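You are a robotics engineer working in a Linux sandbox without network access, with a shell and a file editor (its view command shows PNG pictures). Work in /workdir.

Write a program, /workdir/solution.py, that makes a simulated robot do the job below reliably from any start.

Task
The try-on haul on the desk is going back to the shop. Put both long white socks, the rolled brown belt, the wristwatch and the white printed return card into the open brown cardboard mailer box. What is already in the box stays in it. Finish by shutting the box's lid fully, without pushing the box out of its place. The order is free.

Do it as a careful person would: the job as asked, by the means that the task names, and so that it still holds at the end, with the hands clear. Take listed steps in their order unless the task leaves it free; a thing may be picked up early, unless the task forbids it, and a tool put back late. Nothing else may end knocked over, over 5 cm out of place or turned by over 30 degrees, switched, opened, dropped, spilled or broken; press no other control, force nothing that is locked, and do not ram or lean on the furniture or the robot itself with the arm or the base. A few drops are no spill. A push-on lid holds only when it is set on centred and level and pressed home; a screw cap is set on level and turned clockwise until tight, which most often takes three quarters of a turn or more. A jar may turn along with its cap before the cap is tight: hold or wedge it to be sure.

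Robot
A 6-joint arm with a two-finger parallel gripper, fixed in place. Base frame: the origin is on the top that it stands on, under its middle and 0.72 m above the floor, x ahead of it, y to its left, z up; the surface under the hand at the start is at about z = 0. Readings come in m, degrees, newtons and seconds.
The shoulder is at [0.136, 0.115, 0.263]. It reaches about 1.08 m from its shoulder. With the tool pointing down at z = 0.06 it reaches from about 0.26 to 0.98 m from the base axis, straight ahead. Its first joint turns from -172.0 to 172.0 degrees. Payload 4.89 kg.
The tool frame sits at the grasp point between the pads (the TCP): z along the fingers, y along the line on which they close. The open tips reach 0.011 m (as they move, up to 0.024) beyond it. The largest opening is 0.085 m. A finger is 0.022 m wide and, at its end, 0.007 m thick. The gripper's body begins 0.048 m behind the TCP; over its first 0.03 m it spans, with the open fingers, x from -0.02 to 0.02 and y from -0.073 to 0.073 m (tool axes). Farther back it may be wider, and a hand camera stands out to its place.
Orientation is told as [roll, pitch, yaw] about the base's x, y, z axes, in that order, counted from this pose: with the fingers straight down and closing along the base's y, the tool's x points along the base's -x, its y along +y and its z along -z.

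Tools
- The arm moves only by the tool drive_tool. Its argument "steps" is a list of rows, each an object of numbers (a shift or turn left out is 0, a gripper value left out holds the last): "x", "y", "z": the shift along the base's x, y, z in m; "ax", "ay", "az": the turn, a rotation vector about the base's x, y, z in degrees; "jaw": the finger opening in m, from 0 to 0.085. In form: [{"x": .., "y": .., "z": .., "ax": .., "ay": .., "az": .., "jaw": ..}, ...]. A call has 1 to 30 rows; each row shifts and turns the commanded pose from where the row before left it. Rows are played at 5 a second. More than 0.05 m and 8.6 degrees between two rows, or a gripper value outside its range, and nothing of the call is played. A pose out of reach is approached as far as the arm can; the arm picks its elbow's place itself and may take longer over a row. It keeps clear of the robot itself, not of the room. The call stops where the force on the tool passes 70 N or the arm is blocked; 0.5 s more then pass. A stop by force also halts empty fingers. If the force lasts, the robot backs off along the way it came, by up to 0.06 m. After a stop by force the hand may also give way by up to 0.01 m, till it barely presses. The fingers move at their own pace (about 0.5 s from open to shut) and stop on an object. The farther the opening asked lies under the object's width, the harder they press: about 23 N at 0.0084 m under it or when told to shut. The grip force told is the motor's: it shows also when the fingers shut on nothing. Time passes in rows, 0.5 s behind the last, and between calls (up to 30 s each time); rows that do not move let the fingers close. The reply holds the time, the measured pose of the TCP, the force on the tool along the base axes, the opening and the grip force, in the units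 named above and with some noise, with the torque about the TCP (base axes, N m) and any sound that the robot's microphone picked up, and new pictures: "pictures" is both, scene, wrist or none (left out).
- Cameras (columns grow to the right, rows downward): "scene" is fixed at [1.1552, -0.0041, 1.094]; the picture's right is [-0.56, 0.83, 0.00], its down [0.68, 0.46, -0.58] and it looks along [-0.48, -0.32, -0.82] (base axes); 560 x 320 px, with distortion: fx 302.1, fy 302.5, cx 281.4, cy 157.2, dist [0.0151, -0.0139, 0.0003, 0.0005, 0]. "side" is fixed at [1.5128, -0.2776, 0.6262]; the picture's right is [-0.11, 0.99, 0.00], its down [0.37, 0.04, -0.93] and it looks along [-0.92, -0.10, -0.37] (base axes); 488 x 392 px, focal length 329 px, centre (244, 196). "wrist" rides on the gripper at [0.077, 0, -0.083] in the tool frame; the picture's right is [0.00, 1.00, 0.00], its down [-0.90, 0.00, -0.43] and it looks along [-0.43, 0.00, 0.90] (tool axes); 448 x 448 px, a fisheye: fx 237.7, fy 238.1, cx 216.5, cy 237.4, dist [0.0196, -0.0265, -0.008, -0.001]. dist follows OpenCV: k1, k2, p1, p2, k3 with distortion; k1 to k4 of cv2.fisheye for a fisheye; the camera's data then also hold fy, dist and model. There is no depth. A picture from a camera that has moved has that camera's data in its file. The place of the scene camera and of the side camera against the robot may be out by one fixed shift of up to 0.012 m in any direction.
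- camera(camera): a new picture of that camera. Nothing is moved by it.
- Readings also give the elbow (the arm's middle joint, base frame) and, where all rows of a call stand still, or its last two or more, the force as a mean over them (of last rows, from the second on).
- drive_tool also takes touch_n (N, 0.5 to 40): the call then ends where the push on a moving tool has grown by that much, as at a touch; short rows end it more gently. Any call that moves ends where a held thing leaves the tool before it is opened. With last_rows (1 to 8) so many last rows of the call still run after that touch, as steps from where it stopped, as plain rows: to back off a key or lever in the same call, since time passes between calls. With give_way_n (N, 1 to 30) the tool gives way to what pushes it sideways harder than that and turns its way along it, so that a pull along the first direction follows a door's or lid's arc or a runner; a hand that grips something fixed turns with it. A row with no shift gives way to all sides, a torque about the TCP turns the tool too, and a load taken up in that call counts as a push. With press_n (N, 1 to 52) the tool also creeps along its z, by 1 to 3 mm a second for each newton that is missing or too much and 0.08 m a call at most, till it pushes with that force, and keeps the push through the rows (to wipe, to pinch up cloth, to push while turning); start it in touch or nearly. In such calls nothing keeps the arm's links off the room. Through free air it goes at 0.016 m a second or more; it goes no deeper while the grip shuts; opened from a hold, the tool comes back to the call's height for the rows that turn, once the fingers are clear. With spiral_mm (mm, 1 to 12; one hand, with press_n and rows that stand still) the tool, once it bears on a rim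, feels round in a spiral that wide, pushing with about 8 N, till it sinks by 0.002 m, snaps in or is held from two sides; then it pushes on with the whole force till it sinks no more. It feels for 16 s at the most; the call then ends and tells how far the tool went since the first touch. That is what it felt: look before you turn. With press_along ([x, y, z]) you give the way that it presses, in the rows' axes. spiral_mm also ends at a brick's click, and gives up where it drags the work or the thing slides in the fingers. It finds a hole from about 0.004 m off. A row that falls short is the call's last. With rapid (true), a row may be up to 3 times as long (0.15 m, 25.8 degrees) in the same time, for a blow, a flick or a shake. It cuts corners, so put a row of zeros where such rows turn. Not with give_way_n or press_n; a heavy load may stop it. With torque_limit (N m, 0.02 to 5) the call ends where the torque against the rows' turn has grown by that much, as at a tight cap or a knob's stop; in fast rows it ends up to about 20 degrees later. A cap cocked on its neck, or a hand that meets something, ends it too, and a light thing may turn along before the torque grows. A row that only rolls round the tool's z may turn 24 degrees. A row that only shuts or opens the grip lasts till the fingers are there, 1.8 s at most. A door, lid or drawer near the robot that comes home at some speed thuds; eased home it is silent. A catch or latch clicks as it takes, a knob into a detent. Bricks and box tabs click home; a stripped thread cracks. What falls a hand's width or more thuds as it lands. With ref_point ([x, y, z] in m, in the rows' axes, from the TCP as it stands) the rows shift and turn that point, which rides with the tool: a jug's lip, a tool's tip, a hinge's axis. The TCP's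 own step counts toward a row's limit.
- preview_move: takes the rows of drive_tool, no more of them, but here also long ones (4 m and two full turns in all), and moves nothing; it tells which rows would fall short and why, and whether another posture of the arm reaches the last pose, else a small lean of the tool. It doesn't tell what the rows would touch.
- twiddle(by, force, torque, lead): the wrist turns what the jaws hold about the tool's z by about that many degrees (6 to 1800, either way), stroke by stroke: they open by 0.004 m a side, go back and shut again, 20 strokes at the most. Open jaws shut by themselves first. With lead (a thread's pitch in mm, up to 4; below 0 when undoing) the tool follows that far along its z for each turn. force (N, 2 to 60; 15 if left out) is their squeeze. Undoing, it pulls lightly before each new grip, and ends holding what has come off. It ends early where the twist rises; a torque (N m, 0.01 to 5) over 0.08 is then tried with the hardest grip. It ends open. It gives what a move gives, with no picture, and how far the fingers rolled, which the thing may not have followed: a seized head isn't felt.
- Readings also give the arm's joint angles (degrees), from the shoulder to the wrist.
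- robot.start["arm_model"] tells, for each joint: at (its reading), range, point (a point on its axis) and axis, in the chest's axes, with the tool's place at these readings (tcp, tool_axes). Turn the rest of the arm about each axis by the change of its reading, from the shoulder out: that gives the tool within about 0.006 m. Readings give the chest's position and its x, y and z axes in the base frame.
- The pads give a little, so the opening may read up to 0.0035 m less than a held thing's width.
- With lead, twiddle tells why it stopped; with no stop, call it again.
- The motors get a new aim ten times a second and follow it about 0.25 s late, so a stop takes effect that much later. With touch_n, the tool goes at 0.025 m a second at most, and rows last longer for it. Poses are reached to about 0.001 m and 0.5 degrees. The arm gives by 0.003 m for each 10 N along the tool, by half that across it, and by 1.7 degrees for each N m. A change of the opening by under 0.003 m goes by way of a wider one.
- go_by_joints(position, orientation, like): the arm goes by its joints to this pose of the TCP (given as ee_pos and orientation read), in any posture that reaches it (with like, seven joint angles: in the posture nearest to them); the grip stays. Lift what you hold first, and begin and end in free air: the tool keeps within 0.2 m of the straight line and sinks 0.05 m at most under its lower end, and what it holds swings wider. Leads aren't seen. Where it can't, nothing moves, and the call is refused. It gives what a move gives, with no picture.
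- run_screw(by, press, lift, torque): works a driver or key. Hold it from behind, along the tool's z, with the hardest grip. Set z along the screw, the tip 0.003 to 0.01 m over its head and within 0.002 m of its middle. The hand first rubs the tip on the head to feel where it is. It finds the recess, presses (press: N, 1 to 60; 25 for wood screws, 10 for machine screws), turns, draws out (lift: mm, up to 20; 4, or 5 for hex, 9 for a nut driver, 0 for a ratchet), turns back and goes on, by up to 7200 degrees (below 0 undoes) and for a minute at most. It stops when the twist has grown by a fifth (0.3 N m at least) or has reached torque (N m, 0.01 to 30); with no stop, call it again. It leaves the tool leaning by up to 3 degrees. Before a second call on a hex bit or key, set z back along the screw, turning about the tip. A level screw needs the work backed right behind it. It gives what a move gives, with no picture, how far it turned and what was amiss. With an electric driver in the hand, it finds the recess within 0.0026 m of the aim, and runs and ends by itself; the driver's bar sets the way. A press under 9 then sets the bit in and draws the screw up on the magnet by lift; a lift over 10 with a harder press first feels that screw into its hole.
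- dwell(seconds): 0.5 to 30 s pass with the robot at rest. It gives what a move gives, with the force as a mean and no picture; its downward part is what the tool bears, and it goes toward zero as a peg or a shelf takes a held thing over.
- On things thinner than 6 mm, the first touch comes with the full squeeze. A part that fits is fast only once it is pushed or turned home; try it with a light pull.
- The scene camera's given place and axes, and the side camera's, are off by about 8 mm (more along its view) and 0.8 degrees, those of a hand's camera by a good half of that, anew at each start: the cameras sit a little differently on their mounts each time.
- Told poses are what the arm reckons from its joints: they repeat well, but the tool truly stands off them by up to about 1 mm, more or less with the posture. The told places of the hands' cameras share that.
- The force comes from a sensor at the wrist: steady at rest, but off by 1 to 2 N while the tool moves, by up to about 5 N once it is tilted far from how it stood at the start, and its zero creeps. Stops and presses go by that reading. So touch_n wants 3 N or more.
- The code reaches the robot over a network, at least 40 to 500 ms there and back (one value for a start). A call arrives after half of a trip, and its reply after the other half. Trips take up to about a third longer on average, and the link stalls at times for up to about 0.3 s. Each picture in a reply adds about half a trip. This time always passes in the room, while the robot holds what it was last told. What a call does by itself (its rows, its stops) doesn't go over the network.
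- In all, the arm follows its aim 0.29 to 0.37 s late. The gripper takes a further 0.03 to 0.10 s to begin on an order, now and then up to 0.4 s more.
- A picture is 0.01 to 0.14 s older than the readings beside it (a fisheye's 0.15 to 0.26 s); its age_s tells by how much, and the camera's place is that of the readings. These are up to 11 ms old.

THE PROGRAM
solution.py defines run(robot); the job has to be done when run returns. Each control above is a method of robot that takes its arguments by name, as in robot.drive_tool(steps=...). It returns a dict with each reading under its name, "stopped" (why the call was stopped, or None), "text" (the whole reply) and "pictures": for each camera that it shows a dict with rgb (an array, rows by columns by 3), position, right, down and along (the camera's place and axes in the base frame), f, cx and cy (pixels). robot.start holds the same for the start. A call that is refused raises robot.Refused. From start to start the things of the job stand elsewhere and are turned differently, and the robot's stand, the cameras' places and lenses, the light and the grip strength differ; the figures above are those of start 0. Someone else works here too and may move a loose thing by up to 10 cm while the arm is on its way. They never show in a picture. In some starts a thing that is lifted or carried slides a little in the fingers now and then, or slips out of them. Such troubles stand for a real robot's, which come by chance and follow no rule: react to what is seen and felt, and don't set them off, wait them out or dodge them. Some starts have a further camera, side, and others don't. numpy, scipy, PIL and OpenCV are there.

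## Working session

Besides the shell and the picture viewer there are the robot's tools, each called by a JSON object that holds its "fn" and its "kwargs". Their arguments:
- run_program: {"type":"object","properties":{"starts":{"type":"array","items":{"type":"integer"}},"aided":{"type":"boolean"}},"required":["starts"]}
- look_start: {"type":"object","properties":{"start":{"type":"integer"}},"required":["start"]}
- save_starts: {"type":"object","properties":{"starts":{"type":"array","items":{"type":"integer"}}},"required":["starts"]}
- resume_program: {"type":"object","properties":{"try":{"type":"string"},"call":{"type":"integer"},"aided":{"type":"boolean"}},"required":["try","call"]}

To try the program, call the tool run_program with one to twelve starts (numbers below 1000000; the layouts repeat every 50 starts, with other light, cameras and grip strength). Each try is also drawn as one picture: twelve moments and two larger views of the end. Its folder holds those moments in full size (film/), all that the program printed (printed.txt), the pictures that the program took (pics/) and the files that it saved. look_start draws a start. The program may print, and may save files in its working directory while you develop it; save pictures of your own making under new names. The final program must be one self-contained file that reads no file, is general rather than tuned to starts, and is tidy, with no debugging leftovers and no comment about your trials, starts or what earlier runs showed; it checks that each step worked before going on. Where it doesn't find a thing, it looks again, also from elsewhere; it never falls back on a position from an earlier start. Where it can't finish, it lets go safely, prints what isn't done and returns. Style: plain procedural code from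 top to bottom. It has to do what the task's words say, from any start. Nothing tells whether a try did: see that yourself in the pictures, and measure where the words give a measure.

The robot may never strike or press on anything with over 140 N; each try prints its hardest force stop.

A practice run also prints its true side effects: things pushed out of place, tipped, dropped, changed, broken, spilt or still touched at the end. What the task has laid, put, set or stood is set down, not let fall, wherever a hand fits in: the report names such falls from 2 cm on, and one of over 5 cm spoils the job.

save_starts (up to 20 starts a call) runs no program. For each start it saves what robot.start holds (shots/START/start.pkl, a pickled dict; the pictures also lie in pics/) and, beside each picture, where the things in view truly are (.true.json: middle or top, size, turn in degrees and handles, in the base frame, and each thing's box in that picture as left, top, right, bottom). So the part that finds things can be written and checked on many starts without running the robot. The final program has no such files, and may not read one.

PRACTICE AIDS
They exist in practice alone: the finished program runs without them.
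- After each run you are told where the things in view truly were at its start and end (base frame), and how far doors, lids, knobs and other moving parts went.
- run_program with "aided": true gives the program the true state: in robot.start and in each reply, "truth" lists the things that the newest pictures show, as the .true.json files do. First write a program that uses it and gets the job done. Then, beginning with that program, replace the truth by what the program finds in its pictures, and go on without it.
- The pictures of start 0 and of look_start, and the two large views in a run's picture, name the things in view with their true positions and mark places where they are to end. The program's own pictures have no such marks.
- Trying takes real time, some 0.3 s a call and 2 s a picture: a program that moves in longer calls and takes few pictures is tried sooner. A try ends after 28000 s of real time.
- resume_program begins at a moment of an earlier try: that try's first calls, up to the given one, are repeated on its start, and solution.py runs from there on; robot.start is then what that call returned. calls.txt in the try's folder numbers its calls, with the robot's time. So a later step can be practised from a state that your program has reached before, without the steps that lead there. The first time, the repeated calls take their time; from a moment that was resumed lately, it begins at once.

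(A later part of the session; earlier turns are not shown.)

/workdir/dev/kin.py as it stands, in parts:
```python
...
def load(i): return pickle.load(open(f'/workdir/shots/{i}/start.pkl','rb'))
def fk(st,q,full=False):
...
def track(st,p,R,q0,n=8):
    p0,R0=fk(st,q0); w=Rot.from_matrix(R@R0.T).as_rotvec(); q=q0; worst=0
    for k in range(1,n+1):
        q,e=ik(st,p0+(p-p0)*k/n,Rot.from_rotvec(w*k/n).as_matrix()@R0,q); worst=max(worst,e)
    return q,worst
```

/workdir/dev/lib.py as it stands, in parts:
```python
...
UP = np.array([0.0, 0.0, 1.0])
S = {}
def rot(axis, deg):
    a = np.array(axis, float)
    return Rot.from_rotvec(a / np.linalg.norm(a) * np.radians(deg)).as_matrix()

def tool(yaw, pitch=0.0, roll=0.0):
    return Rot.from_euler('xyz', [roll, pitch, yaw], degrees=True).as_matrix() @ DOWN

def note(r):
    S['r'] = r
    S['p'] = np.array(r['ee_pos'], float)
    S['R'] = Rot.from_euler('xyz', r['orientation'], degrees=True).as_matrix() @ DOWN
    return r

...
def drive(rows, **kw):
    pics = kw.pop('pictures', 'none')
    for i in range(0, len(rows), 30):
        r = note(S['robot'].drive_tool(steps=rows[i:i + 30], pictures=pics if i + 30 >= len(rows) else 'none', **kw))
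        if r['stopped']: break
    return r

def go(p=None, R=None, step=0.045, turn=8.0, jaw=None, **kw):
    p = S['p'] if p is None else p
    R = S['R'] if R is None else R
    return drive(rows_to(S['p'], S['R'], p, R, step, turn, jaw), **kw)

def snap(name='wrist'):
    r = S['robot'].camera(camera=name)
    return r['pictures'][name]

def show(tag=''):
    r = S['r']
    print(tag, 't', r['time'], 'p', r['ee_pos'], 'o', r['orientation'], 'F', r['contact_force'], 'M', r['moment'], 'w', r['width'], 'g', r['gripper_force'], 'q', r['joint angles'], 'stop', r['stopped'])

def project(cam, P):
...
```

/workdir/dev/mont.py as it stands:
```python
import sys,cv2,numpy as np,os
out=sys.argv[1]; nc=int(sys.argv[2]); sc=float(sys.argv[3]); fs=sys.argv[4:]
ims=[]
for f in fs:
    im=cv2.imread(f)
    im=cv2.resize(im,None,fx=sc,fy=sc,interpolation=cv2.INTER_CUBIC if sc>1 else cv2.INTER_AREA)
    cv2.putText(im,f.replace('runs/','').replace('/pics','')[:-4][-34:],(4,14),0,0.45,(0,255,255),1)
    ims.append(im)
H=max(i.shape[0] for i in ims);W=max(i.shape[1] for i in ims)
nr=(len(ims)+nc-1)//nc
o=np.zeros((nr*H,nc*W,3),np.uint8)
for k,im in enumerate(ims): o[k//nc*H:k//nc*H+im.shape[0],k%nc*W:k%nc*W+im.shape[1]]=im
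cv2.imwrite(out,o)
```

View /workdir/runs/004_start0/film.png

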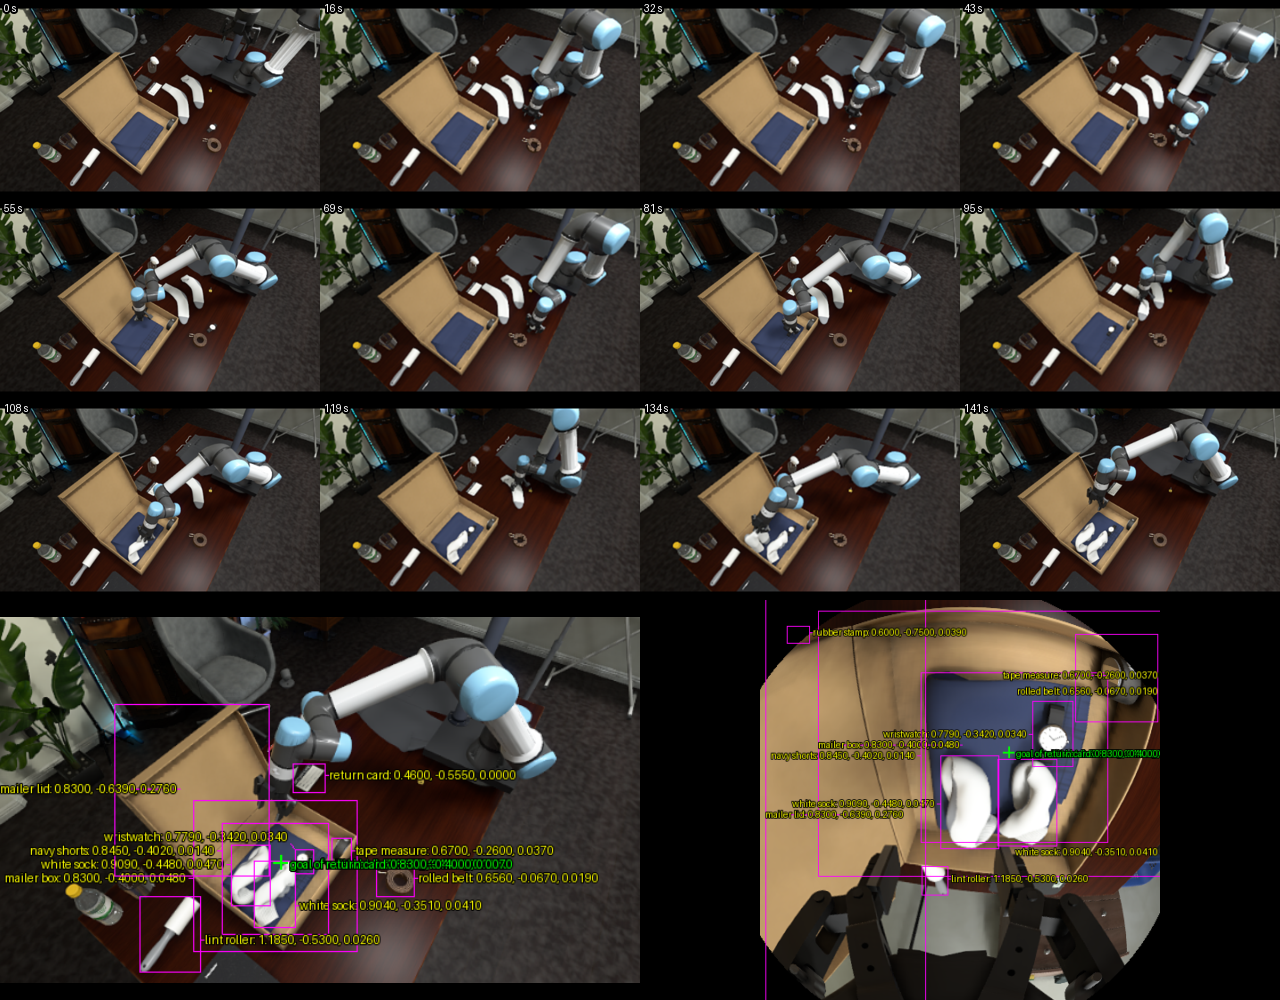

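```bash
cd /workdir; ls runs/004_start0/pics/*.png | xargs -n1 basename | tr '\n' ' '; python3 dev/mont.py dev/a.png 6 0.65 $(ls runs/004_start0/pics/*wrist.png runs/004_start0/pics/*side.png | sort | tail -n +3)
```

```text
000_scene.png 000_side.png 000_wrist.png 042_wrist.png 045_wrist.png 048_wrist.png 049_scene.png 051_wrist.png 055_scene.png 059_wrist.png 060_scene.png 062_wrist.png 065_wrist.png 068_wrist.png 069_scene.png 071_wrist.png 075_scene.png 078_wrist.png 079_scene.png 081_wrist.png 085_wrist.png 089_wrist.png 090_side.png 091_scene.png 093_side.png 097_side.png 098_scene.png 101_wrist.png 102_scene.png 104_wrist.png 108_wrist.png 111_wrist.png 112_side.png 114_scene.png 116_side.png 120_side.png 121_scene.png 124_wrist.png 125_scene.png 
```

View /workdir/dev/a.png

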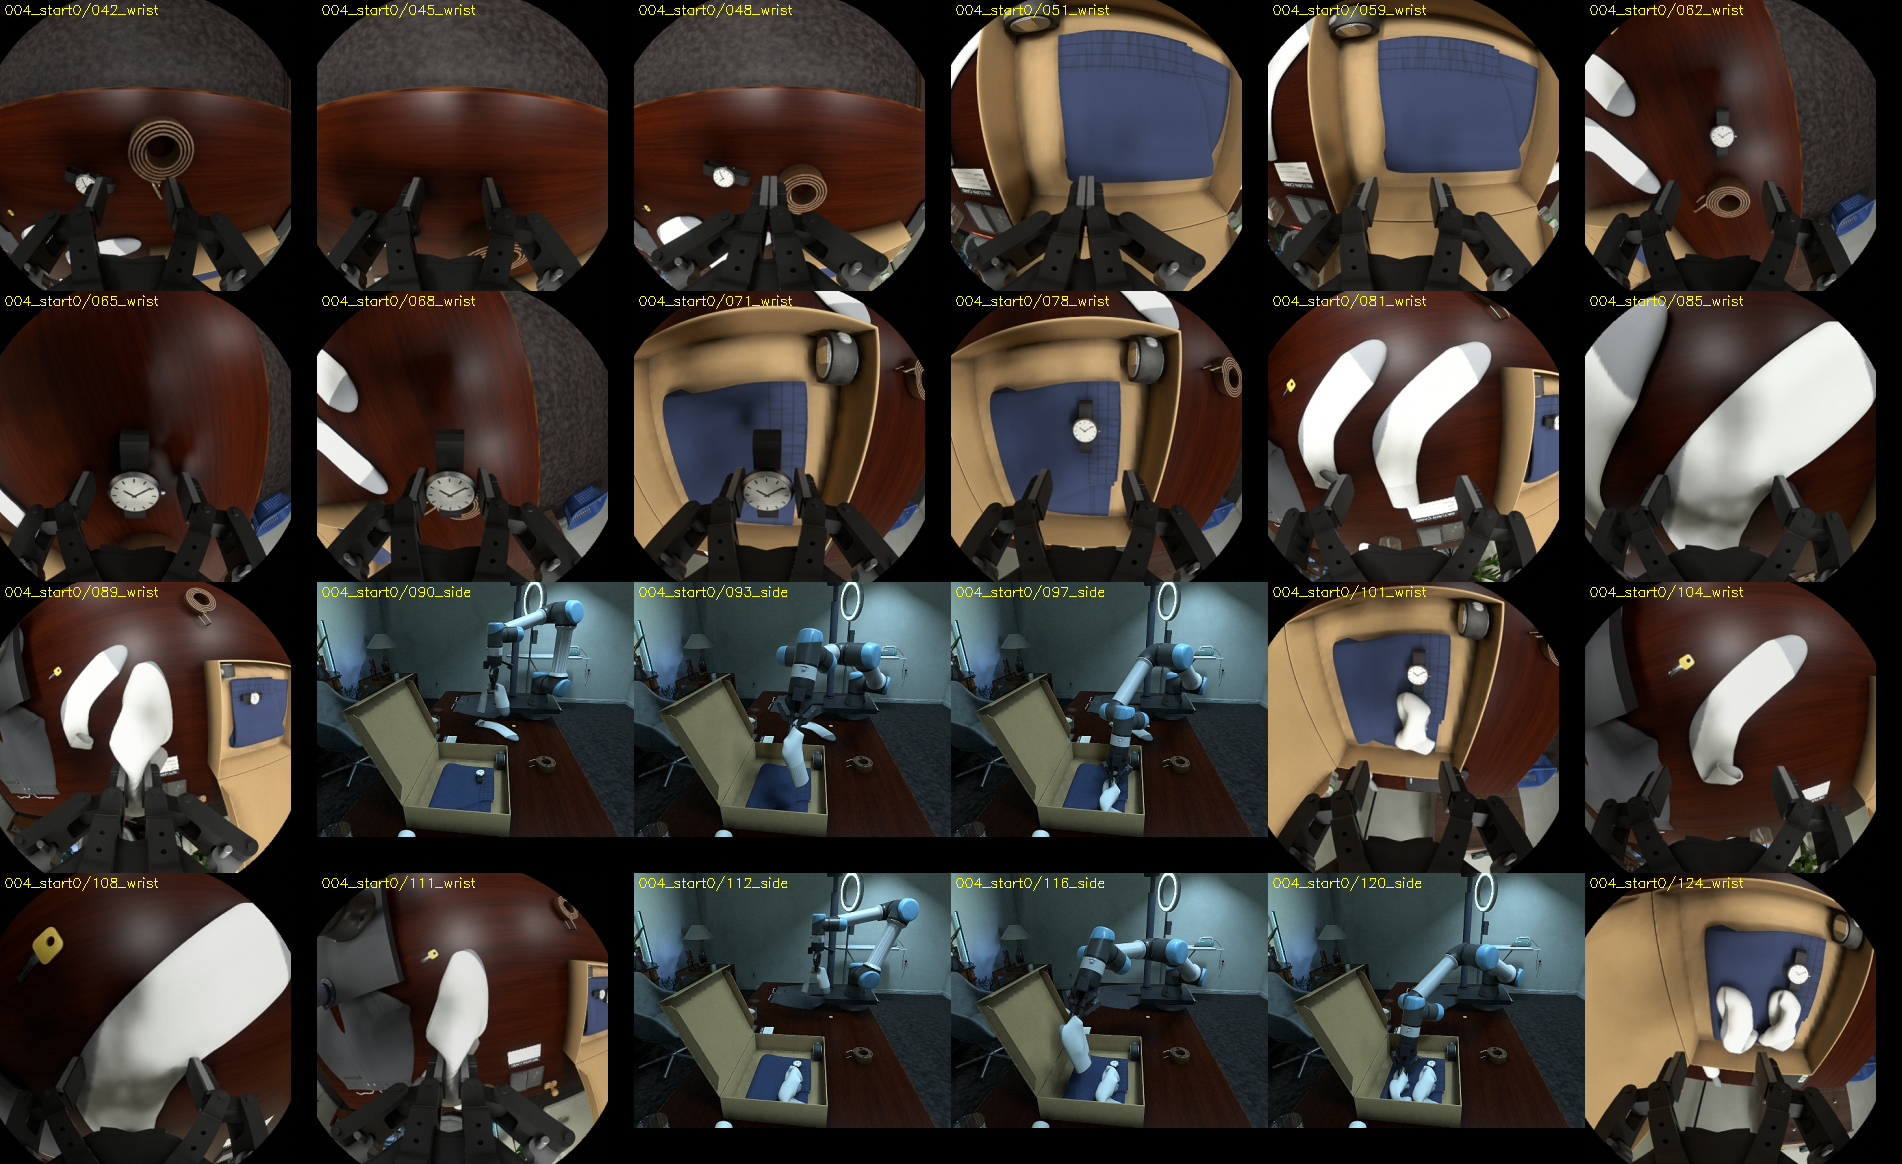

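```bash
cd /workdir; cat > dev/pics.py <<'E'
import sys; sys.path.insert(0,'/workdir/dev')
import json, cv2, numpy as np
def loadpic(f):
    f=f[:-4] if f.endswith('.png') else f
    c=json.load(open(f+'.json'))
    c={k:(np.array(v) if isinstance(v,list) else v) for k,v in c.items()}
    c['rgb']=cv2.imread(f+'.png')[:,:,::-1].copy()
    return c
E
cat > dev/t.py <<'E'
from kin import *
from pics import *
def ortho(cam,x0,x1,y0,y1,z,res):
    X,Y=np.meshgrid(np.arange(x0,x1,res),np.arange(y0,y1,res),indexing='ij')
    uv=project(cam,np.stack([X,Y,np.full_like(X,z)],-1)).astype(np.float32)
    return cv2.remap(cam['rgb'],uv[...,0],uv[...,1],cv2.INTER_LINEAR)
o=[]
for f in ('003_start0/pics/004_wrist','003_start0/pics/009_wrist','004_start0/pics/042_wrist','004_start0/pics/045_wrist'):
    cam=loadpic('/workdir/runs/'+f); im=ortho(cam,0.3,0.8,-0.1,0.25,0,0.001)
    r=im.astype(float); s=(r[...,0]-r[...,2])/(r.sum(-1)+10)
    print(f,[ -0.1+0.001*(150+np.argmin(np.gradient(cv2.GaussianBlur(s,(0,0),1.5)[k-15:k+15].mean(0))[150:300])) for k in (200,250,300,350)])
    o.append(np.clip(im*2.0,0,255).astype(np.uint8))
cv2.imwrite('/workdir/dev/a.png',np.hstack(o)[:,:,::-1])
for i in (0,5,18,2,7):
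    st=load(i); T=json.load(open(f'/workdir/shots/{i}/pics/000_scene.true.json'))['things']
    b=[t for t in T if t['name']=='mailer box'][0]; yaw=b['yaw']-180; yaw=(yaw+180)%360-180
    c=np.array(b['centre']);c[2]=0; B=rot(UP,yaw)
    for X in (-0.38,-0.28):
      for A in (-90,-110,-130):
        p=c+B@[X,0.56,0.0]; R0=tool(yaw+A+90); q0=np.array(st['joint angles']); q0,e=track(st,p+B@[0,0.05,0.1],R0,q0)
        d=B@rot(UP,A)@[1,0,0]
        q,e=track(st,p,rot(np.cross(d,UP),88)@R0,q0)
        print(i,X,A,np.round(q),round(e,3),np.round(fk(st,q,True)[2][4],2))
E
cd dev; python3 t.py
```

```text
003_start0/pics/004_wrist [np.float64(0.11499999999999999), np.float64(0.11399999999999999), np.float64(0.11399999999999999), np.float64(0.11399999999999999)]
003_start0/pics/009_wrist [np.float64(0.11199999999999999), np.float64(0.11199999999999999), np.float64(0.11099999999999999), np.float64(0.11099999999999999)]
004_start0/pics/042_wrist [np.float64(0.11699999999999999), np.float64(0.11699999999999999), np.float64(0.11699999999999999), np.float64(0.11699999999999999)]
004_start0/pics/045_wrist [np.float64(0.11699999999999999), np.float64(0.11699999999999999), np.float64(0.11699999999999999), np.float64(0.11699999999999999)]
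0 -0.38 -90 [ 32.  62.   0.  94.  69. 148.  87.] 0.0 [0.51 0.29 0.11]
0 -0.38 -110 [ 27.  65.   0.  83.  61. 133.  88.] 0.0 [0.59 0.27 0.11]
0 -0.38 -130 [ 20.  68.   0.  76.  56. 120.  89.] 0.0 [0.65 0.22 0.11]
0 -0.28 -90 [ 27.  67.   0.  79.  60. 153.  86.] 0.0 [0.6  0.29 0.11]
0 -0.28 -110 [ 23.  72.   0.  65.  50. 137.  88.] 0.0 [0.68 0.27 0.11]
0 -0.28 -130 [ 18.  77.   0.  53.  42. 122.  89.] 0.0 [0.74 0.22 0.11]
5 -0.38 -90 [ 35.  60.   0. 100.  73. 145.  87.] 0.0 [0.47 0.29 0.11]
5 -0.38 -110 [ 29.  63.   0.  91.  66. 131.  88.] 0.0 [0.54 0.27 0.11]
5 -0.38 -130 [ 22.  65.   0.  85.  61. 118.  89.] 0.0 [0.6  0.23 0.11]
5 -0.28 -90 [ 29.  64.   0.  87.  65. 151.  86.] 0.0 [0.56 0.29 0.11]
5 -0.28 -110 [ 25.  68.   0.  75.  56. 135.  88.] 0.0 [0.63 0.27 0.11]
5 -0.28 -130 [ 19.  72.   0.  65.  49. 121.  89.] 0.0 [0.69 0.22 0.11]
18 -0.38 -90 [ 77.  67.   0.  78.  59. 148.  87.] 0.0 [0.19 0.6  0.11]
18 -0.38 -110 [ 72.  72.   0.  65.  50. 133.  88.] 0.0 [0.26 0.64 0.11]
18 -0.38 -130 [ 67.  76.   0.  55.  43. 118.  89.] 0.0 [0.33 0.65 0.11]
18 -0.28 -90 [ 73.  74.   0.  60.  48. 152.  86.] 0.0 [0.26 0.66 0.11]
18 -0.28 -110 [ 69.  83.   0.  39.  35. 136.  88.] 0.0 [0.33 0.71 0.11]
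18 -0.28 -130 [ 64.  94.   0.  14.  21. 121.  89.] 0.0 [0.4  0.72 0.11]
2 -0.38 -90 [121.  71.   0.  68.  52. 149.  87.] 0.0 [-0.29  0.56  0.11]
2 -0.38 -110 [117.  77.   0.  52.  42. 133.  88.] 0.0 [-0.27  0.64  0.11]
2 -0.38 -130 [112.  83.   0.  39.  34. 118.  89.] 0.0 [-0.23  0.7   0.11]
2 -0.28 -90 [117.  80.   0.  45.  40. 153.  86.] 0.0 [-0.29  0.65  0.11]
2 -0.28 -110 [114.  97.   0.   8.  18. 136.  88.] 0.0 [-0.27  0.73  0.11]
2 -0.28 -130 [109.  99.   0.   2.  17. 122.  87.] 0.033 [-0.21  0.76  0.13]
7 -0.38 -90 [126.  65.   0.  83.  62. 143.  87.] 0.0 [-0.3   0.47  0.11]
7 -0.38 -110 [121.  69.   0.  73.  54. 129.  88.] 0.0 [-0.28  0.54  0.11]
7 -0.38 -130 [115.  72.   0.  65.  49. 115.  89.] 0.0 [-0.23  0.61  0.11]
7 -0.28 -90 [121.  71.   0.  68.  52. 149.  87.] 0.0 [-0.29  0.56  0.11]
7 -0.28 -110 [117.  77.   0.  52.  42. 133.  88.] 0.0 [-0.27  0.64  0.11]
7 -0.28 -130 [112.  83.   0.  39.  34. 118.  89.] 0.0 [-0.23  0.7   0.11]
```

View /workdir/dev/a.png

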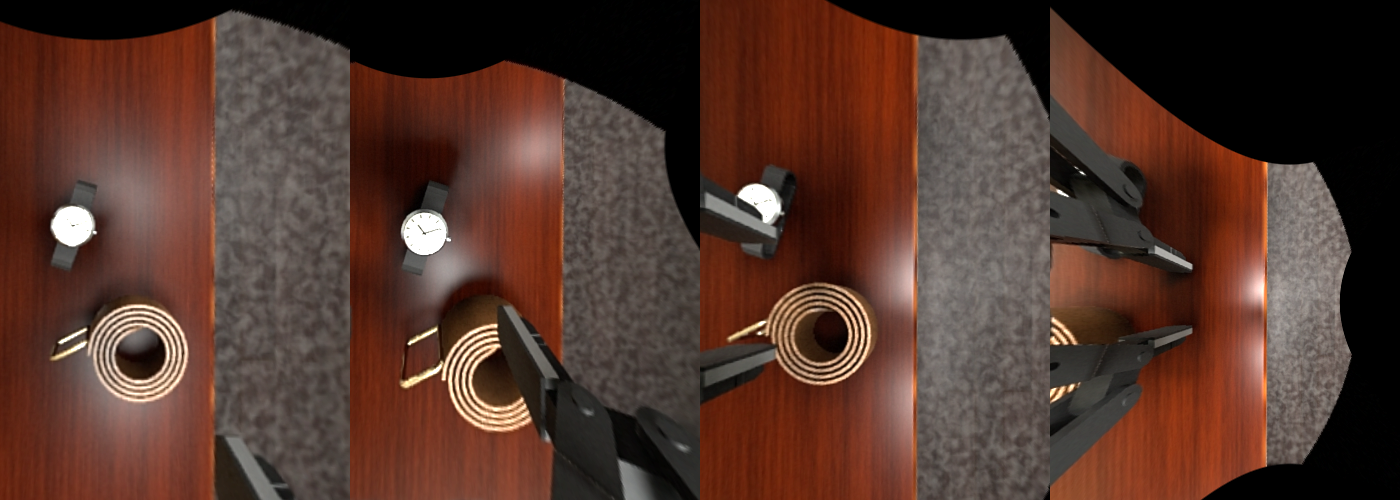

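```bash
cd /workdir; sed -i "s/^    print(tag, 't'.*/    print(tag, r['time'], r['ee_pos'], r['orientation'], 'F', r['contact_force'], 'w', r['width'], r['gripper_force'], r['stopped'] or '')/" dev/lib.py
cat > dev/m3.py <<'E'

def card(tag):
    for c in ('scene', 'side', 'wrist'):
        t = [t for t in S['robot'].camera(camera=c)['truth'] if t['name'] == 'return card']
        if t:
            print('   card', tag, t[0]['centre'], t[0]['own_corners'], t[0]['top_z'], {k: v for k, v in t[0].items() if k not in ('name', 'centre', 'corners', 'own_corners', 'top_z')})
            return t[0]

def run(robot):
    import pickle
    S['robot'] = robot; S['start'] = robot.start
    r = robot.dwell(seconds=0.5); note(r)
    c = np.array([0.83, -0.4, 0]); W = lambda *p: c + np.array(p, float)
    w = 0.035; z = 0.0228
    g = np.array([0.46 - 0.012, -0.555, z])
    go(W(-0.3, -0.05, 0.25)); go(g + [0, 0, 0.08], tool(3), jaw=w); snap()
    go(g + [0, 0, 0.008], step=0.02); go(g - [0, 0, 0.01], step=0.002, touch_n=3); show('touch')
    drive([{'z': -0.0015}]); show('press')
    z = S['p'][2]
    drive([{'y': 0.02}] * 8); show('slid'); card('a'); snap()
    drive([{'y': 0.015, 'az': 87 / 14}] * 14); show('slid'); card('b'); snap()
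    n = 14; drive([{'y': (0.115 - 0.015 - 0.012 - S['p'][1]) / n}] * n); show('slid'); card('c'); snap()
    drive([{'z': 0.004}] * 3 + [{'z': 0.02}] * 4); t = card('d'); snap()
    A = -100; d = rot(UP, A) @ [1, 0, 0]
    R0 = tool(A + 90); R = rot(np.cross(d, UP), 88) @ R0
    oc = np.array(t['own_corners']); end = oc[np.argsort(oc[:, 1])[2:]].mean(0)
    g = np.array([end[0], 0.115 + 0.024 + 0.018, -0.001])
    go(g - d * 0.08 + [0, 0, 0.12], R0); go(g - d * 0.08 + [0, 0, 0.05], R, jaw=0.04); show('tilted')
    go(g - d * 0.06, step=0.02); snap(); go(g, step=0.01); show('around'); snap(); snap('side')
    drive([{'jaw': x} for x in (0.03, 0.02, 0.012, 0.006, 0.0, 0.0)]); show('pinch'); card('e'); snap()
    go(g + [0, 0.0, 0.05], step=0.01); show('lift'); card('f'); snap(); snap('side')
    go(g + [0, 0.0, 0.25], step=0.03)
    A2 = -25; d2 = rot(UP, A2) @ [1, 0, 0]
    go(np.array([0.55, -0.1, 0.3]), R0, step=0.03, turn=6); card('g'); snap('side')
    R2 = tool(A2 + 90)
    go(W(-0.2, 0.05, 0.3), R2, step=0.03, turn=6)
    R3 = rot(np.cross(d2, UP), 45) @ R2
    go(W(-0.1, -0.04, 0.2), R3, step=0.03, turn=6); show('over'); card('h'); snap(); snap('side')
E
cat dev/lib.py dev/m3.py > solution.py
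```

```text
(no output)
```

{"fn": "resume_program", "kwargs": {"try": "004_start0", "call": 107, "aided": true}}

```text
start 0: the program ran to its end; ended at 191 s after 42 calls; force stops 0; side effects: return card is still touched; picture: runs/005_start0/film.png
truly, at the start (base frame, m): white sock middle [0.461, -0.327, 0.008], its own corners (two of the hem, then the upper outer ends) [[0.605, -0.194, 0.01], [0.39, -0.296, 0.009], [0.366, -0.502, 0.01], [0.428, -0.502, 0.011]], the middle of its top edge [0.487, -0.316, 0.006], 100% lying open; mailer box middle [0.83, -0.4, 0.048], turned 180.0 degrees; white sock middle [0.29, -0.29, 0.01], its own corners (two of the hem, then the upper outer ends) [[0.43, -0.164, 0.01], [0.215, -0.266, 0.009], [0.235, -0.363, 0.032], [0.278, -0.399, 0.026]], the middle of its top edge [0.312, -0.286, 0.006], 96% lying open; rolled belt middle [0.635, 0.021, 0.019], turned -90.0 degrees; wristwatch middle [0.522, -0.02, 0.014], turned 163.0 degrees; return card middle [0.46, -0.555, 0.0], its own corners [[0.521, -0.514, 0.0], [0.394, -0.521, 0.0], [0.398, -0.596, 0.0], [0.525, -0.59, 0.0]], 100% lying open; mailer lid middle [0.83, -0.639, 0.276], turned to 112.0 degrees (shut 0.0, open 112.0)
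truly, at the end (base frame, m): white sock middle [0.904, -0.351, 0.041], its own corners (two of the hem, then the upper outer ends) [[0.903, -0.327, 0.034], [0.879, -0.36, 0.044], [1.012, -0.319, 0.012], [0.973, -0.299, 0.029]], the middle of its top edge [0.868, -0.323, 0.046], 46% lying open; mailer box middle [0.83, -0.4, 0.048], turned 180.0 degrees; white sock middle [0.909, -0.448, 0.047], its own corners (two of the hem, then the upper outer ends) [[0.915, -0.422, 0.037], [0.876, -0.477, 0.056], [0.993, -0.431, 0.012], [0.95, -0.406, 0.021]], the middle of its top edge [0.868, -0.43, 0.036], 44% lying open; rolled belt middle [0.656, -0.067, 0.019], turned -89.0 degrees; wristwatch middle [0.779, -0.342, 0.034], turned 180.0 degrees; return card middle [0.769, -0.448, 0.161], its own corners [[0.713, -0.474, 0.202], [0.8, -0.494, 0.111], [0.824, -0.422, 0.119], [0.738, -0.403, 0.21]], 77% lying open; mailer lid middle [0.83, -0.639, 0.276], turned to 112.0 degrees (shut 0.0, open 112.0); navy shorts middle [0.845, -0.402, 0.014], its own corners (two of the hem, then the upper outer ends) [[1.024, -0.292, 0.006], [1.014, -0.292, 0.011], [0.896, -0.283, 0.018], [0.905, -0.289, 0.02]], the middle of its top edge [0.706, -0.292, 0.018], 30% lying open; tape measure middle [0.67, -0.26, 0.037], turned -180.0 degrees; ink pad middle [0.474, -0.675, 0.008], turned -90.0 degrees
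truly, parts that move: mailer lid turns from 0 (shut) to 112 (open) degrees: 112 at the start, 112 to 112 on the way, 112 at the end; wide desk drawer slides from 0 (shut) to 328 (open) mm: 0 at the start, 0 to 0 on the way, 0 at the end
touch 149.4 [0.448, -0.5552, 0.0241] [0.1, 0.2, 3.0] F [0.2, -0.3, 1.2] w 0.0348 0.0 stopped in row 6: the force on the tool changed by as much as was asked; the commanded pose now lies on the row's line, as far along as the tool got
press 150.3 [0.448, -0.5553, 0.024] [0.1, 0.1, 2.9] F [-0.1, 0.2, 3.2] w 0.0348 0.1 
slid 152.7 [0.4481, -0.3951, 0.024] [0.0, 0.1, 2.9] F [0.8, -1.4, 3.3] w 0.0348 0.2 
   card a [0.46, -0.395, 0.0] [[0.521, -0.354, 0.0], [0.394, -0.361, 0.0], [0.398, -0.437, 0.0], [0.525, -0.43, 0.0]] 0.0 {'lies_open': 1.0}
slid 156.6 [0.448, -0.1859, 0.0242] [0.1, 0.4, 90.0] F [-0.2, -2.3, 6.0] w 0.0348 0.0 
   card b [0.449, -0.174, 0.0] [[0.411, -0.11, 0.0], [0.411, -0.237, 0.0], [0.487, -0.237, 0.0], [0.487, -0.11, 0.0]] 0.0 {'lies_open': 1.0}
slid 160.5 [0.4481, 0.089, 0.0241] [0.1, 0.4, 90.0] F [-0.1, -2.3, 6.2] w 0.0348 0.4 
   card c [0.449, 0.101, 0.0] [[0.411, 0.164, 0.0], [0.411, 0.037, 0.0], [0.487, 0.037, 0.0], [0.487, 0.164, 0.0]] 0.0 {'lies_open': 1.0}
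   card d [0.449, 0.101, 0.0] [[0.411, 0.164, 0.0], [0.411, 0.037, 0.0], [0.487, 0.037, 0.0], [0.487, 0.164, 0.0]] 0.0 {'lies_open': 1.0}
tilted 169.8 [0.4628, 0.2358, 0.0489] [-87.7, 0.1, -9.6] F [-1.8, 1.9, 0.0] w 0.0396 0.1 
around 173.3 [0.4491, 0.1567, -0.001] [-87.9, 0.1, -9.7] F [-1.4, 2.4, 0.4] w 0.0396 0.1 
pinch 176.1 [0.4491, 0.1569, -0.0009] [-87.9, 0.1, -9.7] F [-1.9, 2.0, 1.2] w 0.0016 22.7 
   card e [0.449, 0.101, 0.003] [[0.411, 0.165, -0.002], [0.411, 0.038, 0.011], [0.487, 0.038, 0.011], [0.487, 0.165, -0.002]] 0.011 {'lies_open': 1.0}
lift 178.2 [0.4489, 0.1565, 0.0488] [-87.8, 0.1, -9.7] F [-1.6, 1.8, -0.6] w 0.0016 22.7 
   card f [0.449, 0.101, 0.046] [[0.411, 0.164, 0.049], [0.411, 0.038, 0.041], [0.487, 0.038, 0.041], [0.487, 0.164, 0.049]] 0.049 {'lies_open': 1.0}
   card g [0.56, -0.102, 0.245] [[0.513, -0.094, 0.302], [0.532, -0.097, 0.177], [0.606, -0.11, 0.188], [0.587, -0.107, 0.314]] 0.314 {'lies_open': 0.07}
over 190.7 [0.7293, -0.4405, 0.2013] [-44.8, 0.0, 64.7] F [-1.2, -0.7, 2.1] w 0.0016 22.8 
   card h [0.769, -0.448, 0.161] [[0.713, -0.474, 0.202], [0.799, -0.494, 0.112], [0.824, -0.423, 0.12], [0.738, -0.403, 0.21]] 0.21 {'lies_open': 0.76}
```

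```bash
cd /workdir; python3 dev/mont.py dev/a.png 5 0.75 $(ls runs/005_start0/pics/*wrist.png runs/005_start0/pics/*side.png | sort | tail -n 17); tail -3 runs/005_start0/calls.txt
```

```text
147 190.8 s camera
148 191.0 s camera
149 191.2 s camera
```

View /workdir/dev/a.png

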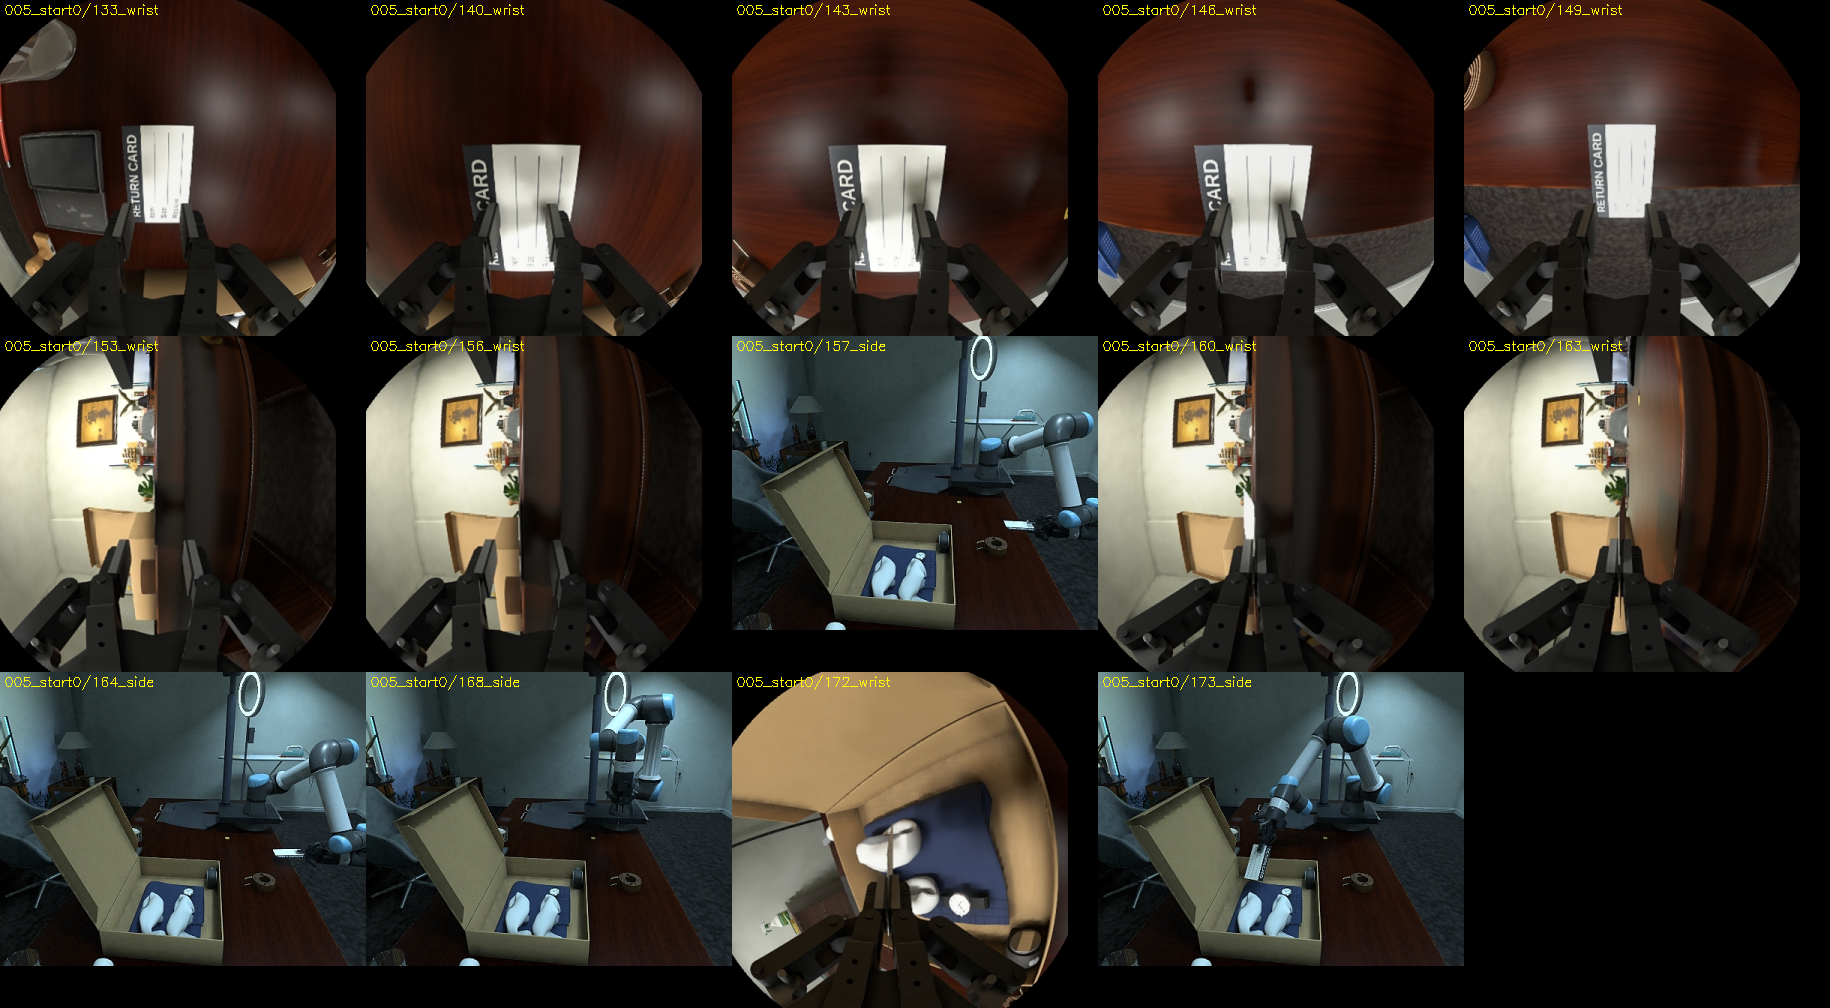

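```bash
cd /workdir; cat > dev/m4.py <<'E'

def run(robot):
    S['robot'] = robot; S['start'] = robot.start
    note(robot.start)
    b = [t for t in robot.start['truth'] if t['name'] == 'mailer box'][0]; byaw = (b['yaw']) % 360 - 180
    B = rot(UP, byaw); c = np.array(b['centre']) * [1, 1, 0]
    W = lambda *p: c + B @ np.array(p, float)
    def lid(tag, cam='scene'):
        T = robot.camera(camera=cam)['truth']
        print('  ', tag, [t['now'] for t in T if t['name'] == 'mailer lid'], [(t['centre'], t['yaw']) for t in T if t['name'] == 'mailer box'])
    R = tool(byaw - 5, -60)
    def at(ang, X=-0.16, rho=0.24, off=0.02):
        a = np.radians(ang)
        return W(X, -0.17 + rho * np.cos(a) - off * np.sin(a), 0.095 + rho * np.sin(a) + off * np.cos(a)) - R[:, 2] * 0.02
    go(W(-0.38, 0, 0.38), tool(byaw), jaw=0.0); go(at(120, -0.27), R); snap(); show('beside')
    go(at(120), step=0.02); show('behind'); snap()
    for ang in (110, 100, 90, 80, 70, 60, 45, 30, 20, 12, 6, 3):
        go(at(ang), step=0.012); drive([{}] * 2); show(f'at {ang}'); lid('')
    r = go(at(-6), step=0.002, touch_n=8); show('press'); print(r['text'][-200:]); lid('')
    go(at(20), step=0.02); lid('up'); snap()
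    go(W(-0.35, 0.1, 0.3), tool(byaw)); robot.dwell(seconds=3); snap(); lid('end', 'side')
E
cat dev/lib.py dev/m4.py > solution.py
```

```text
(no output)
```

{"fn": "run_program", "kwargs": {"starts": [2,5], "aided": true}}

```text
start 2: the program ran to its end; ended at 64 s after 50 calls; force stops 0; side effects: none; picture: runs/006_start2/film.png
truly, at the start (base frame, m): white sock middle [0.327, 0.512, 0.008], its own corners (two of the hem, then the upper outer ends) [[0.194, 0.655, 0.01], [0.296, 0.44, 0.009], [0.502, 0.416, 0.01], [0.502, 0.478, 0.011]], the middle of its top edge [0.316, 0.537, 0.006], 100% lying open; mailer box middle [0.4, 0.88, 0.048], turned -90.0 degrees; white sock middle [0.29, 0.34, 0.01], its own corners (two of the hem, then the upper outer ends) [[0.164, 0.48, 0.01], [0.266, 0.265, 0.009], [0.363, 0.285, 0.032], [0.399, 0.328, 0.026]], the middle of its top edge [0.286, 0.362, 0.006], 96% lying open; rolled belt middle [0.112, 0.786, 0.019], turned -123.0 degrees; wristwatch middle [0.097, 0.57, 0.014], turned 94.0 degrees; return card middle [0.555, 0.51, 0.0], its own corners [[0.514, 0.571, 0.0], [0.52, 0.444, 0.0], [0.596, 0.448, 0.0], [0.59, 0.575, 0.0]], 100% lying open; mailer lid middle [0.639, 0.88, 0.276], turned to 112.0 degrees (shut 0.0, open 112.0)
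truly, at the end (base frame, m): white sock middle [0.327, 0.512, 0.008], its own corners (two of the hem, then the upper outer ends) [[0.194, 0.655, 0.01], [0.296, 0.44, 0.009], [0.502, 0.416, 0.01], [0.502, 0.478, 0.011]], the middle of its top edge [0.316, 0.537, 0.006], 100% lying open; mailer box middle [0.4, 0.881, 0.048], turned -90.0 degrees; white sock middle [0.29, 0.34, 0.01], its own corners (two of the hem, then the upper outer ends) [[0.164, 0.48, 0.01], [0.266, 0.265, 0.009], [0.363, 0.285, 0.032], [0.399, 0.328, 0.026]], the middle of its top edge [0.286, 0.362, 0.006], 96% lying open; rolled belt middle [0.112, 0.786, 0.019], turned -123.0 degrees; wristwatch middle [0.097, 0.57, 0.014], turned 94.0 degrees; return card middle [0.555, 0.51, 0.0], its own corners [[0.514, 0.571, 0.0], [0.52, 0.444, 0.0], [0.596, 0.448, 0.0], [0.59, 0.575, 0.0]], 100% lying open; mailer lid middle [0.378, 0.881, 0.092], turned to -0.0 degrees (shut 0.0, open 112.0); door key middle [0.175, 0.26, 0.001], turned -70.0 degrees
truly, parts that move: mailer lid turns from 0 (shut) to 112 (open) degrees: 112 at the start, 0 to 112 on the way, -0 at the end
beside 5.9 [0.7044, 0.5921, 0.3035] [-0.6, -59.5, 85.8] F [0.8, -0.4, 0.6] w 0.0 21.6 
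behind 8.4 [0.7057, 0.7028, 0.3026] [-0.7, -59.6, 85.8] F [1.8, -1.0, 0.5] w 0.0 21.9 
at 110 11.9 [0.6704, 0.7027, 0.3234] [-0.8, -59.8, 85.9] F [1.2, -0.7, 0.0] w 0.0 22.0 
    [102.3] [([0.4, 0.881, 0.048], -90.0)]
at 100 15.3 [0.6292, 0.703, 0.3381] [-0.8, -59.7, 85.9] F [1.1, 0.0, 0.3] w 0.0 21.8 
    [93.1] [([0.4, 0.881, 0.048], -90.0)]
at 90 18.8 [0.5882, 0.7022, 0.3449] [-0.8, -59.7, 85.9] F [1.4, -0.2, 0.9] w 0.0 21.4 
    [84.6] [([0.4, 0.881, 0.048], -90.0)]
at 80 22.2 [0.5471, 0.7031, 0.3446] [-0.8, -59.7, 85.9] F [1.5, 0.0, 0.9] w 0.0 21.7 
    [76.1] [([0.4, 0.881, 0.048], -90.0)]
at 70 25.7 [0.5049, 0.702, 0.3375] [-0.8, -59.7, 85.9] F [1.3, -0.2, 0.5] w 0.0 21.5 
    [67.7] [([0.4, 0.881, 0.048], -90.0)]
at 60 29.1 [0.4658, 0.7034, 0.323] [-0.8, -59.7, 85.9] F [1.2, -0.3, 0.3] w 0.0 21.7 
    [-0.0] [([0.4, 0.881, 0.048], -90.0)]
at 45 33.0 [0.4132, 0.7028, 0.2886] [-0.8, -59.7, 85.9] F [1.0, 0.0, 0.5] w 0.0 21.8 
    [-0.0] [([0.4, 0.881, 0.048], -90.0)]
at 30 36.8 [0.3704, 0.7027, 0.2421] [-0.9, -59.7, 85.9] F [1.0, -0.2, 0.2] w 0.0 21.5 
    [-0.0] [([0.4, 0.881, 0.048], -90.0)]
at 20 40.4 [0.3498, 0.7027, 0.2062] [-0.9, -59.7, 85.9] F [1.2, 0.6, 0.7] w 0.0 21.7 
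    [-0.0] [([0.4, 0.881, 0.048], -90.0)]
at 12 43.5 [0.3383, 0.7027, 0.1742] [-0.9, -59.7, 85.9] F [1.3, -0.3, 0.7] w 0.0 21.9 
    [-0.0] [([0.4, 0.881, 0.048], -90.0)]
at 6 46.7 [0.3313, 0.7025, 0.1504] [-0.9, -59.7, 85.9] F [1.2, -0.3, 0.5] w 0.0 21.5 
    [-0.0] [([0.4, 0.881, 0.048], -90.0)]
at 3 49.8 [0.3305, 0.7033, 0.137] [-0.9, -59.7, 85.9] F [1.4, -0.4, 0.9] w 0.0 21.6 
    [-0.0] [([0.4, 0.881, 0.048], -90.0)]
press 53.5 [0.3296, 0.7029, 0.119] [-0.9, -60.0, 86.0] F [1.1, 0.5, 1.8] w 0.0 19.5 stopped in row 13: the force on the tool changed by as much as was asked; the commanded pose now lies on the row's line, as far along as the tool got
[1.0, 0.0, 0.0], [0.0, 1.0, 0.0], [0.0, 0.0, 1.0]]
stopped in row 13: the force on the tool changed by as much as was asked; the commanded pose now lies on the row's line, as far along as the tool got
    [-0.0] [([0.4, 0.881, 0.048], -90.0)]
   up [-0.0] [([0.4, 0.881, 0.048], -90.0)]
   end [-0.0] [([0.4, 0.881, 0.048], -90.0)]

start 5: the program ran to its end; ended at 68 s after 50 calls; force stops 0; side effects: none; picture: runs/006_start5/film.png
truly, at the start (base frame, m): white sock middle [0.411, -0.327, 0.008], its own corners (two of the hem, then the upper outer ends) [[0.555, -0.194, 0.01], [0.34, -0.296, 0.009], [0.316, -0.502, 0.01], [0.378, -0.502, 0.011]], the middle of its top edge [0.437, -0.316, 0.006], 100% lying open; mailer box middle [0.78, -0.4, 0.048], turned 180.0 degrees; white sock middle [0.24, -0.29, 0.01], its own corners (two of the hem, then the upper outer ends) [[0.38, -0.164, 0.01], [0.165, -0.266, 0.009], [0.185, -0.363, 0.032], [0.228, -0.399, 0.026]], the middle of its top edge [0.262, -0.286, 0.006], 96% lying open; rolled belt middle [0.524, 0.002, 0.019], turned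 68.0 degrees; wristwatch middle [0.334, 0.044, 0.014], turned 60.0 degrees; return card middle [0.41, -0.555, 0.0], its own corners [[0.471, -0.514, 0.0], [0.344, -0.521, 0.0], [0.348, -0.596, 0.0], [0.475, -0.59, 0.0]], 100% lying open; mailer lid middle [0.78, -0.639, 0.276], turned to 112.0 degrees (shut 0.0, open 112.0)
truly, at the end (base frame, m): white sock middle [0.411, -0.327, 0.008], its own corners (two of the hem, then the upper outer ends) [[0.555, -0.194, 0.01], [0.34, -0.296, 0.009], [0.316, -0.502, 0.01], [0.378, -0.502, 0.011]], the middle of its top edge [0.437, -0.316, 0.006], 100% lying open; mailer box middle [0.781, -0.4, 0.048], turned -180.0 degrees; white sock middle [0.24, -0.29, 0.01], its own corners (two of the hem, then the upper outer ends) [[0.38, -0.164, 0.01], [0.165, -0.266, 0.009], [0.185, -0.363, 0.032], [0.228, -0.399, 0.026]], the middle of its top edge [0.262, -0.286, 0.006], 96% lying open; rolled belt middle [0.524, 0.002, 0.019], turned 68.0 degrees; wristwatch middle [0.334, 0.044, 0.014], turned 60.0 degrees; return card middle [0.41, -0.555, 0.0], its own corners [[0.471, -0.514, 0.0], [0.344, -0.521, 0.0], [0.348, -0.596, 0.0], [0.475, -0.59, 0.0]], 100% lying open; mailer lid middle [0.781, -0.378, 0.092], turned to -0.0 degrees (shut 0.0, open 112.0); door key middle [0.16, -0.175, 0.001], turned -160.0 degrees
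truly, parts that move: mailer lid turns from 0 (shut) to 112 (open) degrees: 112 at the start, -0 to 112 on the way, -0 at the end; wide desk drawer slides from 0 (shut) to 328 (open) mm: 0 at the start, 0 to 0 on the way, 0 at the end
beside 5.4 [0.4927, -0.7053, 0.3026] [-0.3, -60.2, -5.0] F [-0.5, 0.6, 0.2] w 0.0 35.2 
behind 8.1 [0.6028, -0.707, 0.3026] [-0.2, -60.2, -5.0] F [-1.2, 0.5, 0.6] w 0.0 35.0 
at 110 11.8 [0.6029, -0.6695, 0.3237] [-0.2, -60.3, -5.0] F [-0.3, 0.4, 0.0] w 0.0 34.5 
    [101.8] [([0.781, -0.4, 0.048], -180.0)]
at 100 15.5 [0.6023, -0.6296, 0.338] [-0.2, -60.3, -5.1] F [0.0, 0.2, 0.1] w 0.0 34.4 
    [93.0] [([0.781, -0.4, 0.048], -180.0)]
at 90 19.2 [0.6031, -0.5879, 0.3447] [-0.2, -60.3, -5.1] F [-0.1, 0.4, -0.3] w 0.0 34.5 
    [84.1] [([0.781, -0.4, 0.048], -180.0)]
at 80 22.9 [0.603, -0.5472, 0.3447] [-0.2, -60.3, -5.1] F [-0.3, 0.5, 0.1] w 0.0 34.6 
    [75.9] [([0.781, -0.4, 0.048], -180.0)]
at 70 26.6 [0.6025, -0.5047, 0.3373] [-0.2, -60.3, -5.1] F [-0.4, 0.3, 0.2] w 0.0 35.1 
    [67.3] [([0.781, -0.4, 0.048], -180.0)]
at 60 30.2 [0.6028, -0.4658, 0.3232] [-0.2, -60.3, -5.1] F [0.3, 0.8, 0.2] w 0.0 34.7 
    [-0.0] [([0.781, -0.4, 0.048], -180.0)]
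at 45 34.3 [0.6028, -0.4136, 0.289] [-0.2, -60.3, -5.1] F [-0.1, 0.5, 0.1] w 0.0 34.7 
    [-0.0] [([0.781, -0.4, 0.048], -180.0)]
at 30 38.4 [0.603, -0.3699, 0.2424] [-0.2, -60.3, -5.1] F [-0.2, 0.9, 0.1] w 0.0 34.3 
    [-0.0] [([0.781, -0.4, 0.048], -180.0)]
at 20 42.1 [0.6021, -0.35, 0.2061] [-0.2, -60.3, -5.0] F [0.5, 0.2, -0.7] w 0.0 34.7 
    [-0.0] [([0.781, -0.4, 0.048], -180.0)]
at 12 45.6 [0.6031, -0.3381, 0.1744] [-0.2, -60.3, -5.1] F [-0.1, 1.1, -0.3] w 0.0 34.5 
    [-0.0] [([0.781, -0.4, 0.048], -180.0)]
at 6 49.1 [0.6026, -0.3317, 0.1501] [-0.2, -60.3, -5.1] F [-0.2, 1.0, 0.7] w 0.0 34.5 
    [-0.0] [([0.781, -0.4, 0.048], -180.0)]
at 3 52.4 [0.6032, -0.3301, 0.1378] [-0.2, -60.3, -5.1] F [-0.2, 0.7, 0.4] w 0.0 34.5 
    [-0.0] [([0.781, -0.4, 0.048], -180.0)]
press 56.4 [0.6028, -0.3293, 0.1197] [-0.3, -60.3, -5.0] F [0.8, 0.6, 1.3] w 0.0 32.4 stopped in row 13: the force on the tool changed by as much as was asked; the commanded pose now lies on the row's line, as far along as the tool got
[1.0, 0.0, 0.0], [0.0, 1.0, 0.0], [0.0, 0.0, 1.0]]
stopped in row 13: the force on the tool changed by as much as was asked; the commanded pose now lies on the row's line, as far along as the tool got
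    [-0.0] [([0.781, -0.4, 0.048], -180.0)]
   up [-0.0] [([0.781, -0.4, 0.048], -180.0)]
   end [-0.0] [([0.781, -0.4, 0.048], -180.0)]
```

```bash
cd /workdir; ls -la --time-style=full-iso runs/006_start2/film.png runs/006_start5/film.png runs/006_start2/pics/000_scene.png runs/006_start5/pics/000_scene.png; python3 dev/mont.py dev/a.png 4 0.9 $(ls runs/006_start2/pics/*wrist.png | tail -n 4) $(ls runs/006_start2/pics/*side.png | tail -n 1) $(ls runs/006_start2/pics/*scene.png | sed -n '5p;6p;14p')
```

```text
-rw-r--r-- 1 agent agent 1399807 1970-01-01 00:00:00.000000000 +0000 runs/006_start2/film.png
-rw-r--r-- 1 agent agent  248141 1970-01-01 00:00:00.000000000 +0000 runs/006_start2/pics/000_scene.png
-rw-r--r-- 1 agent agent 1241880 1970-01-01 00:00:00.000000000 +0000 runs/006_start5/film.png
-rw-r--r-- 1 agent agent  286412 1970-01-01 00:00:00.000000000 +0000 runs/006_start5/pics/000_scene.png
```

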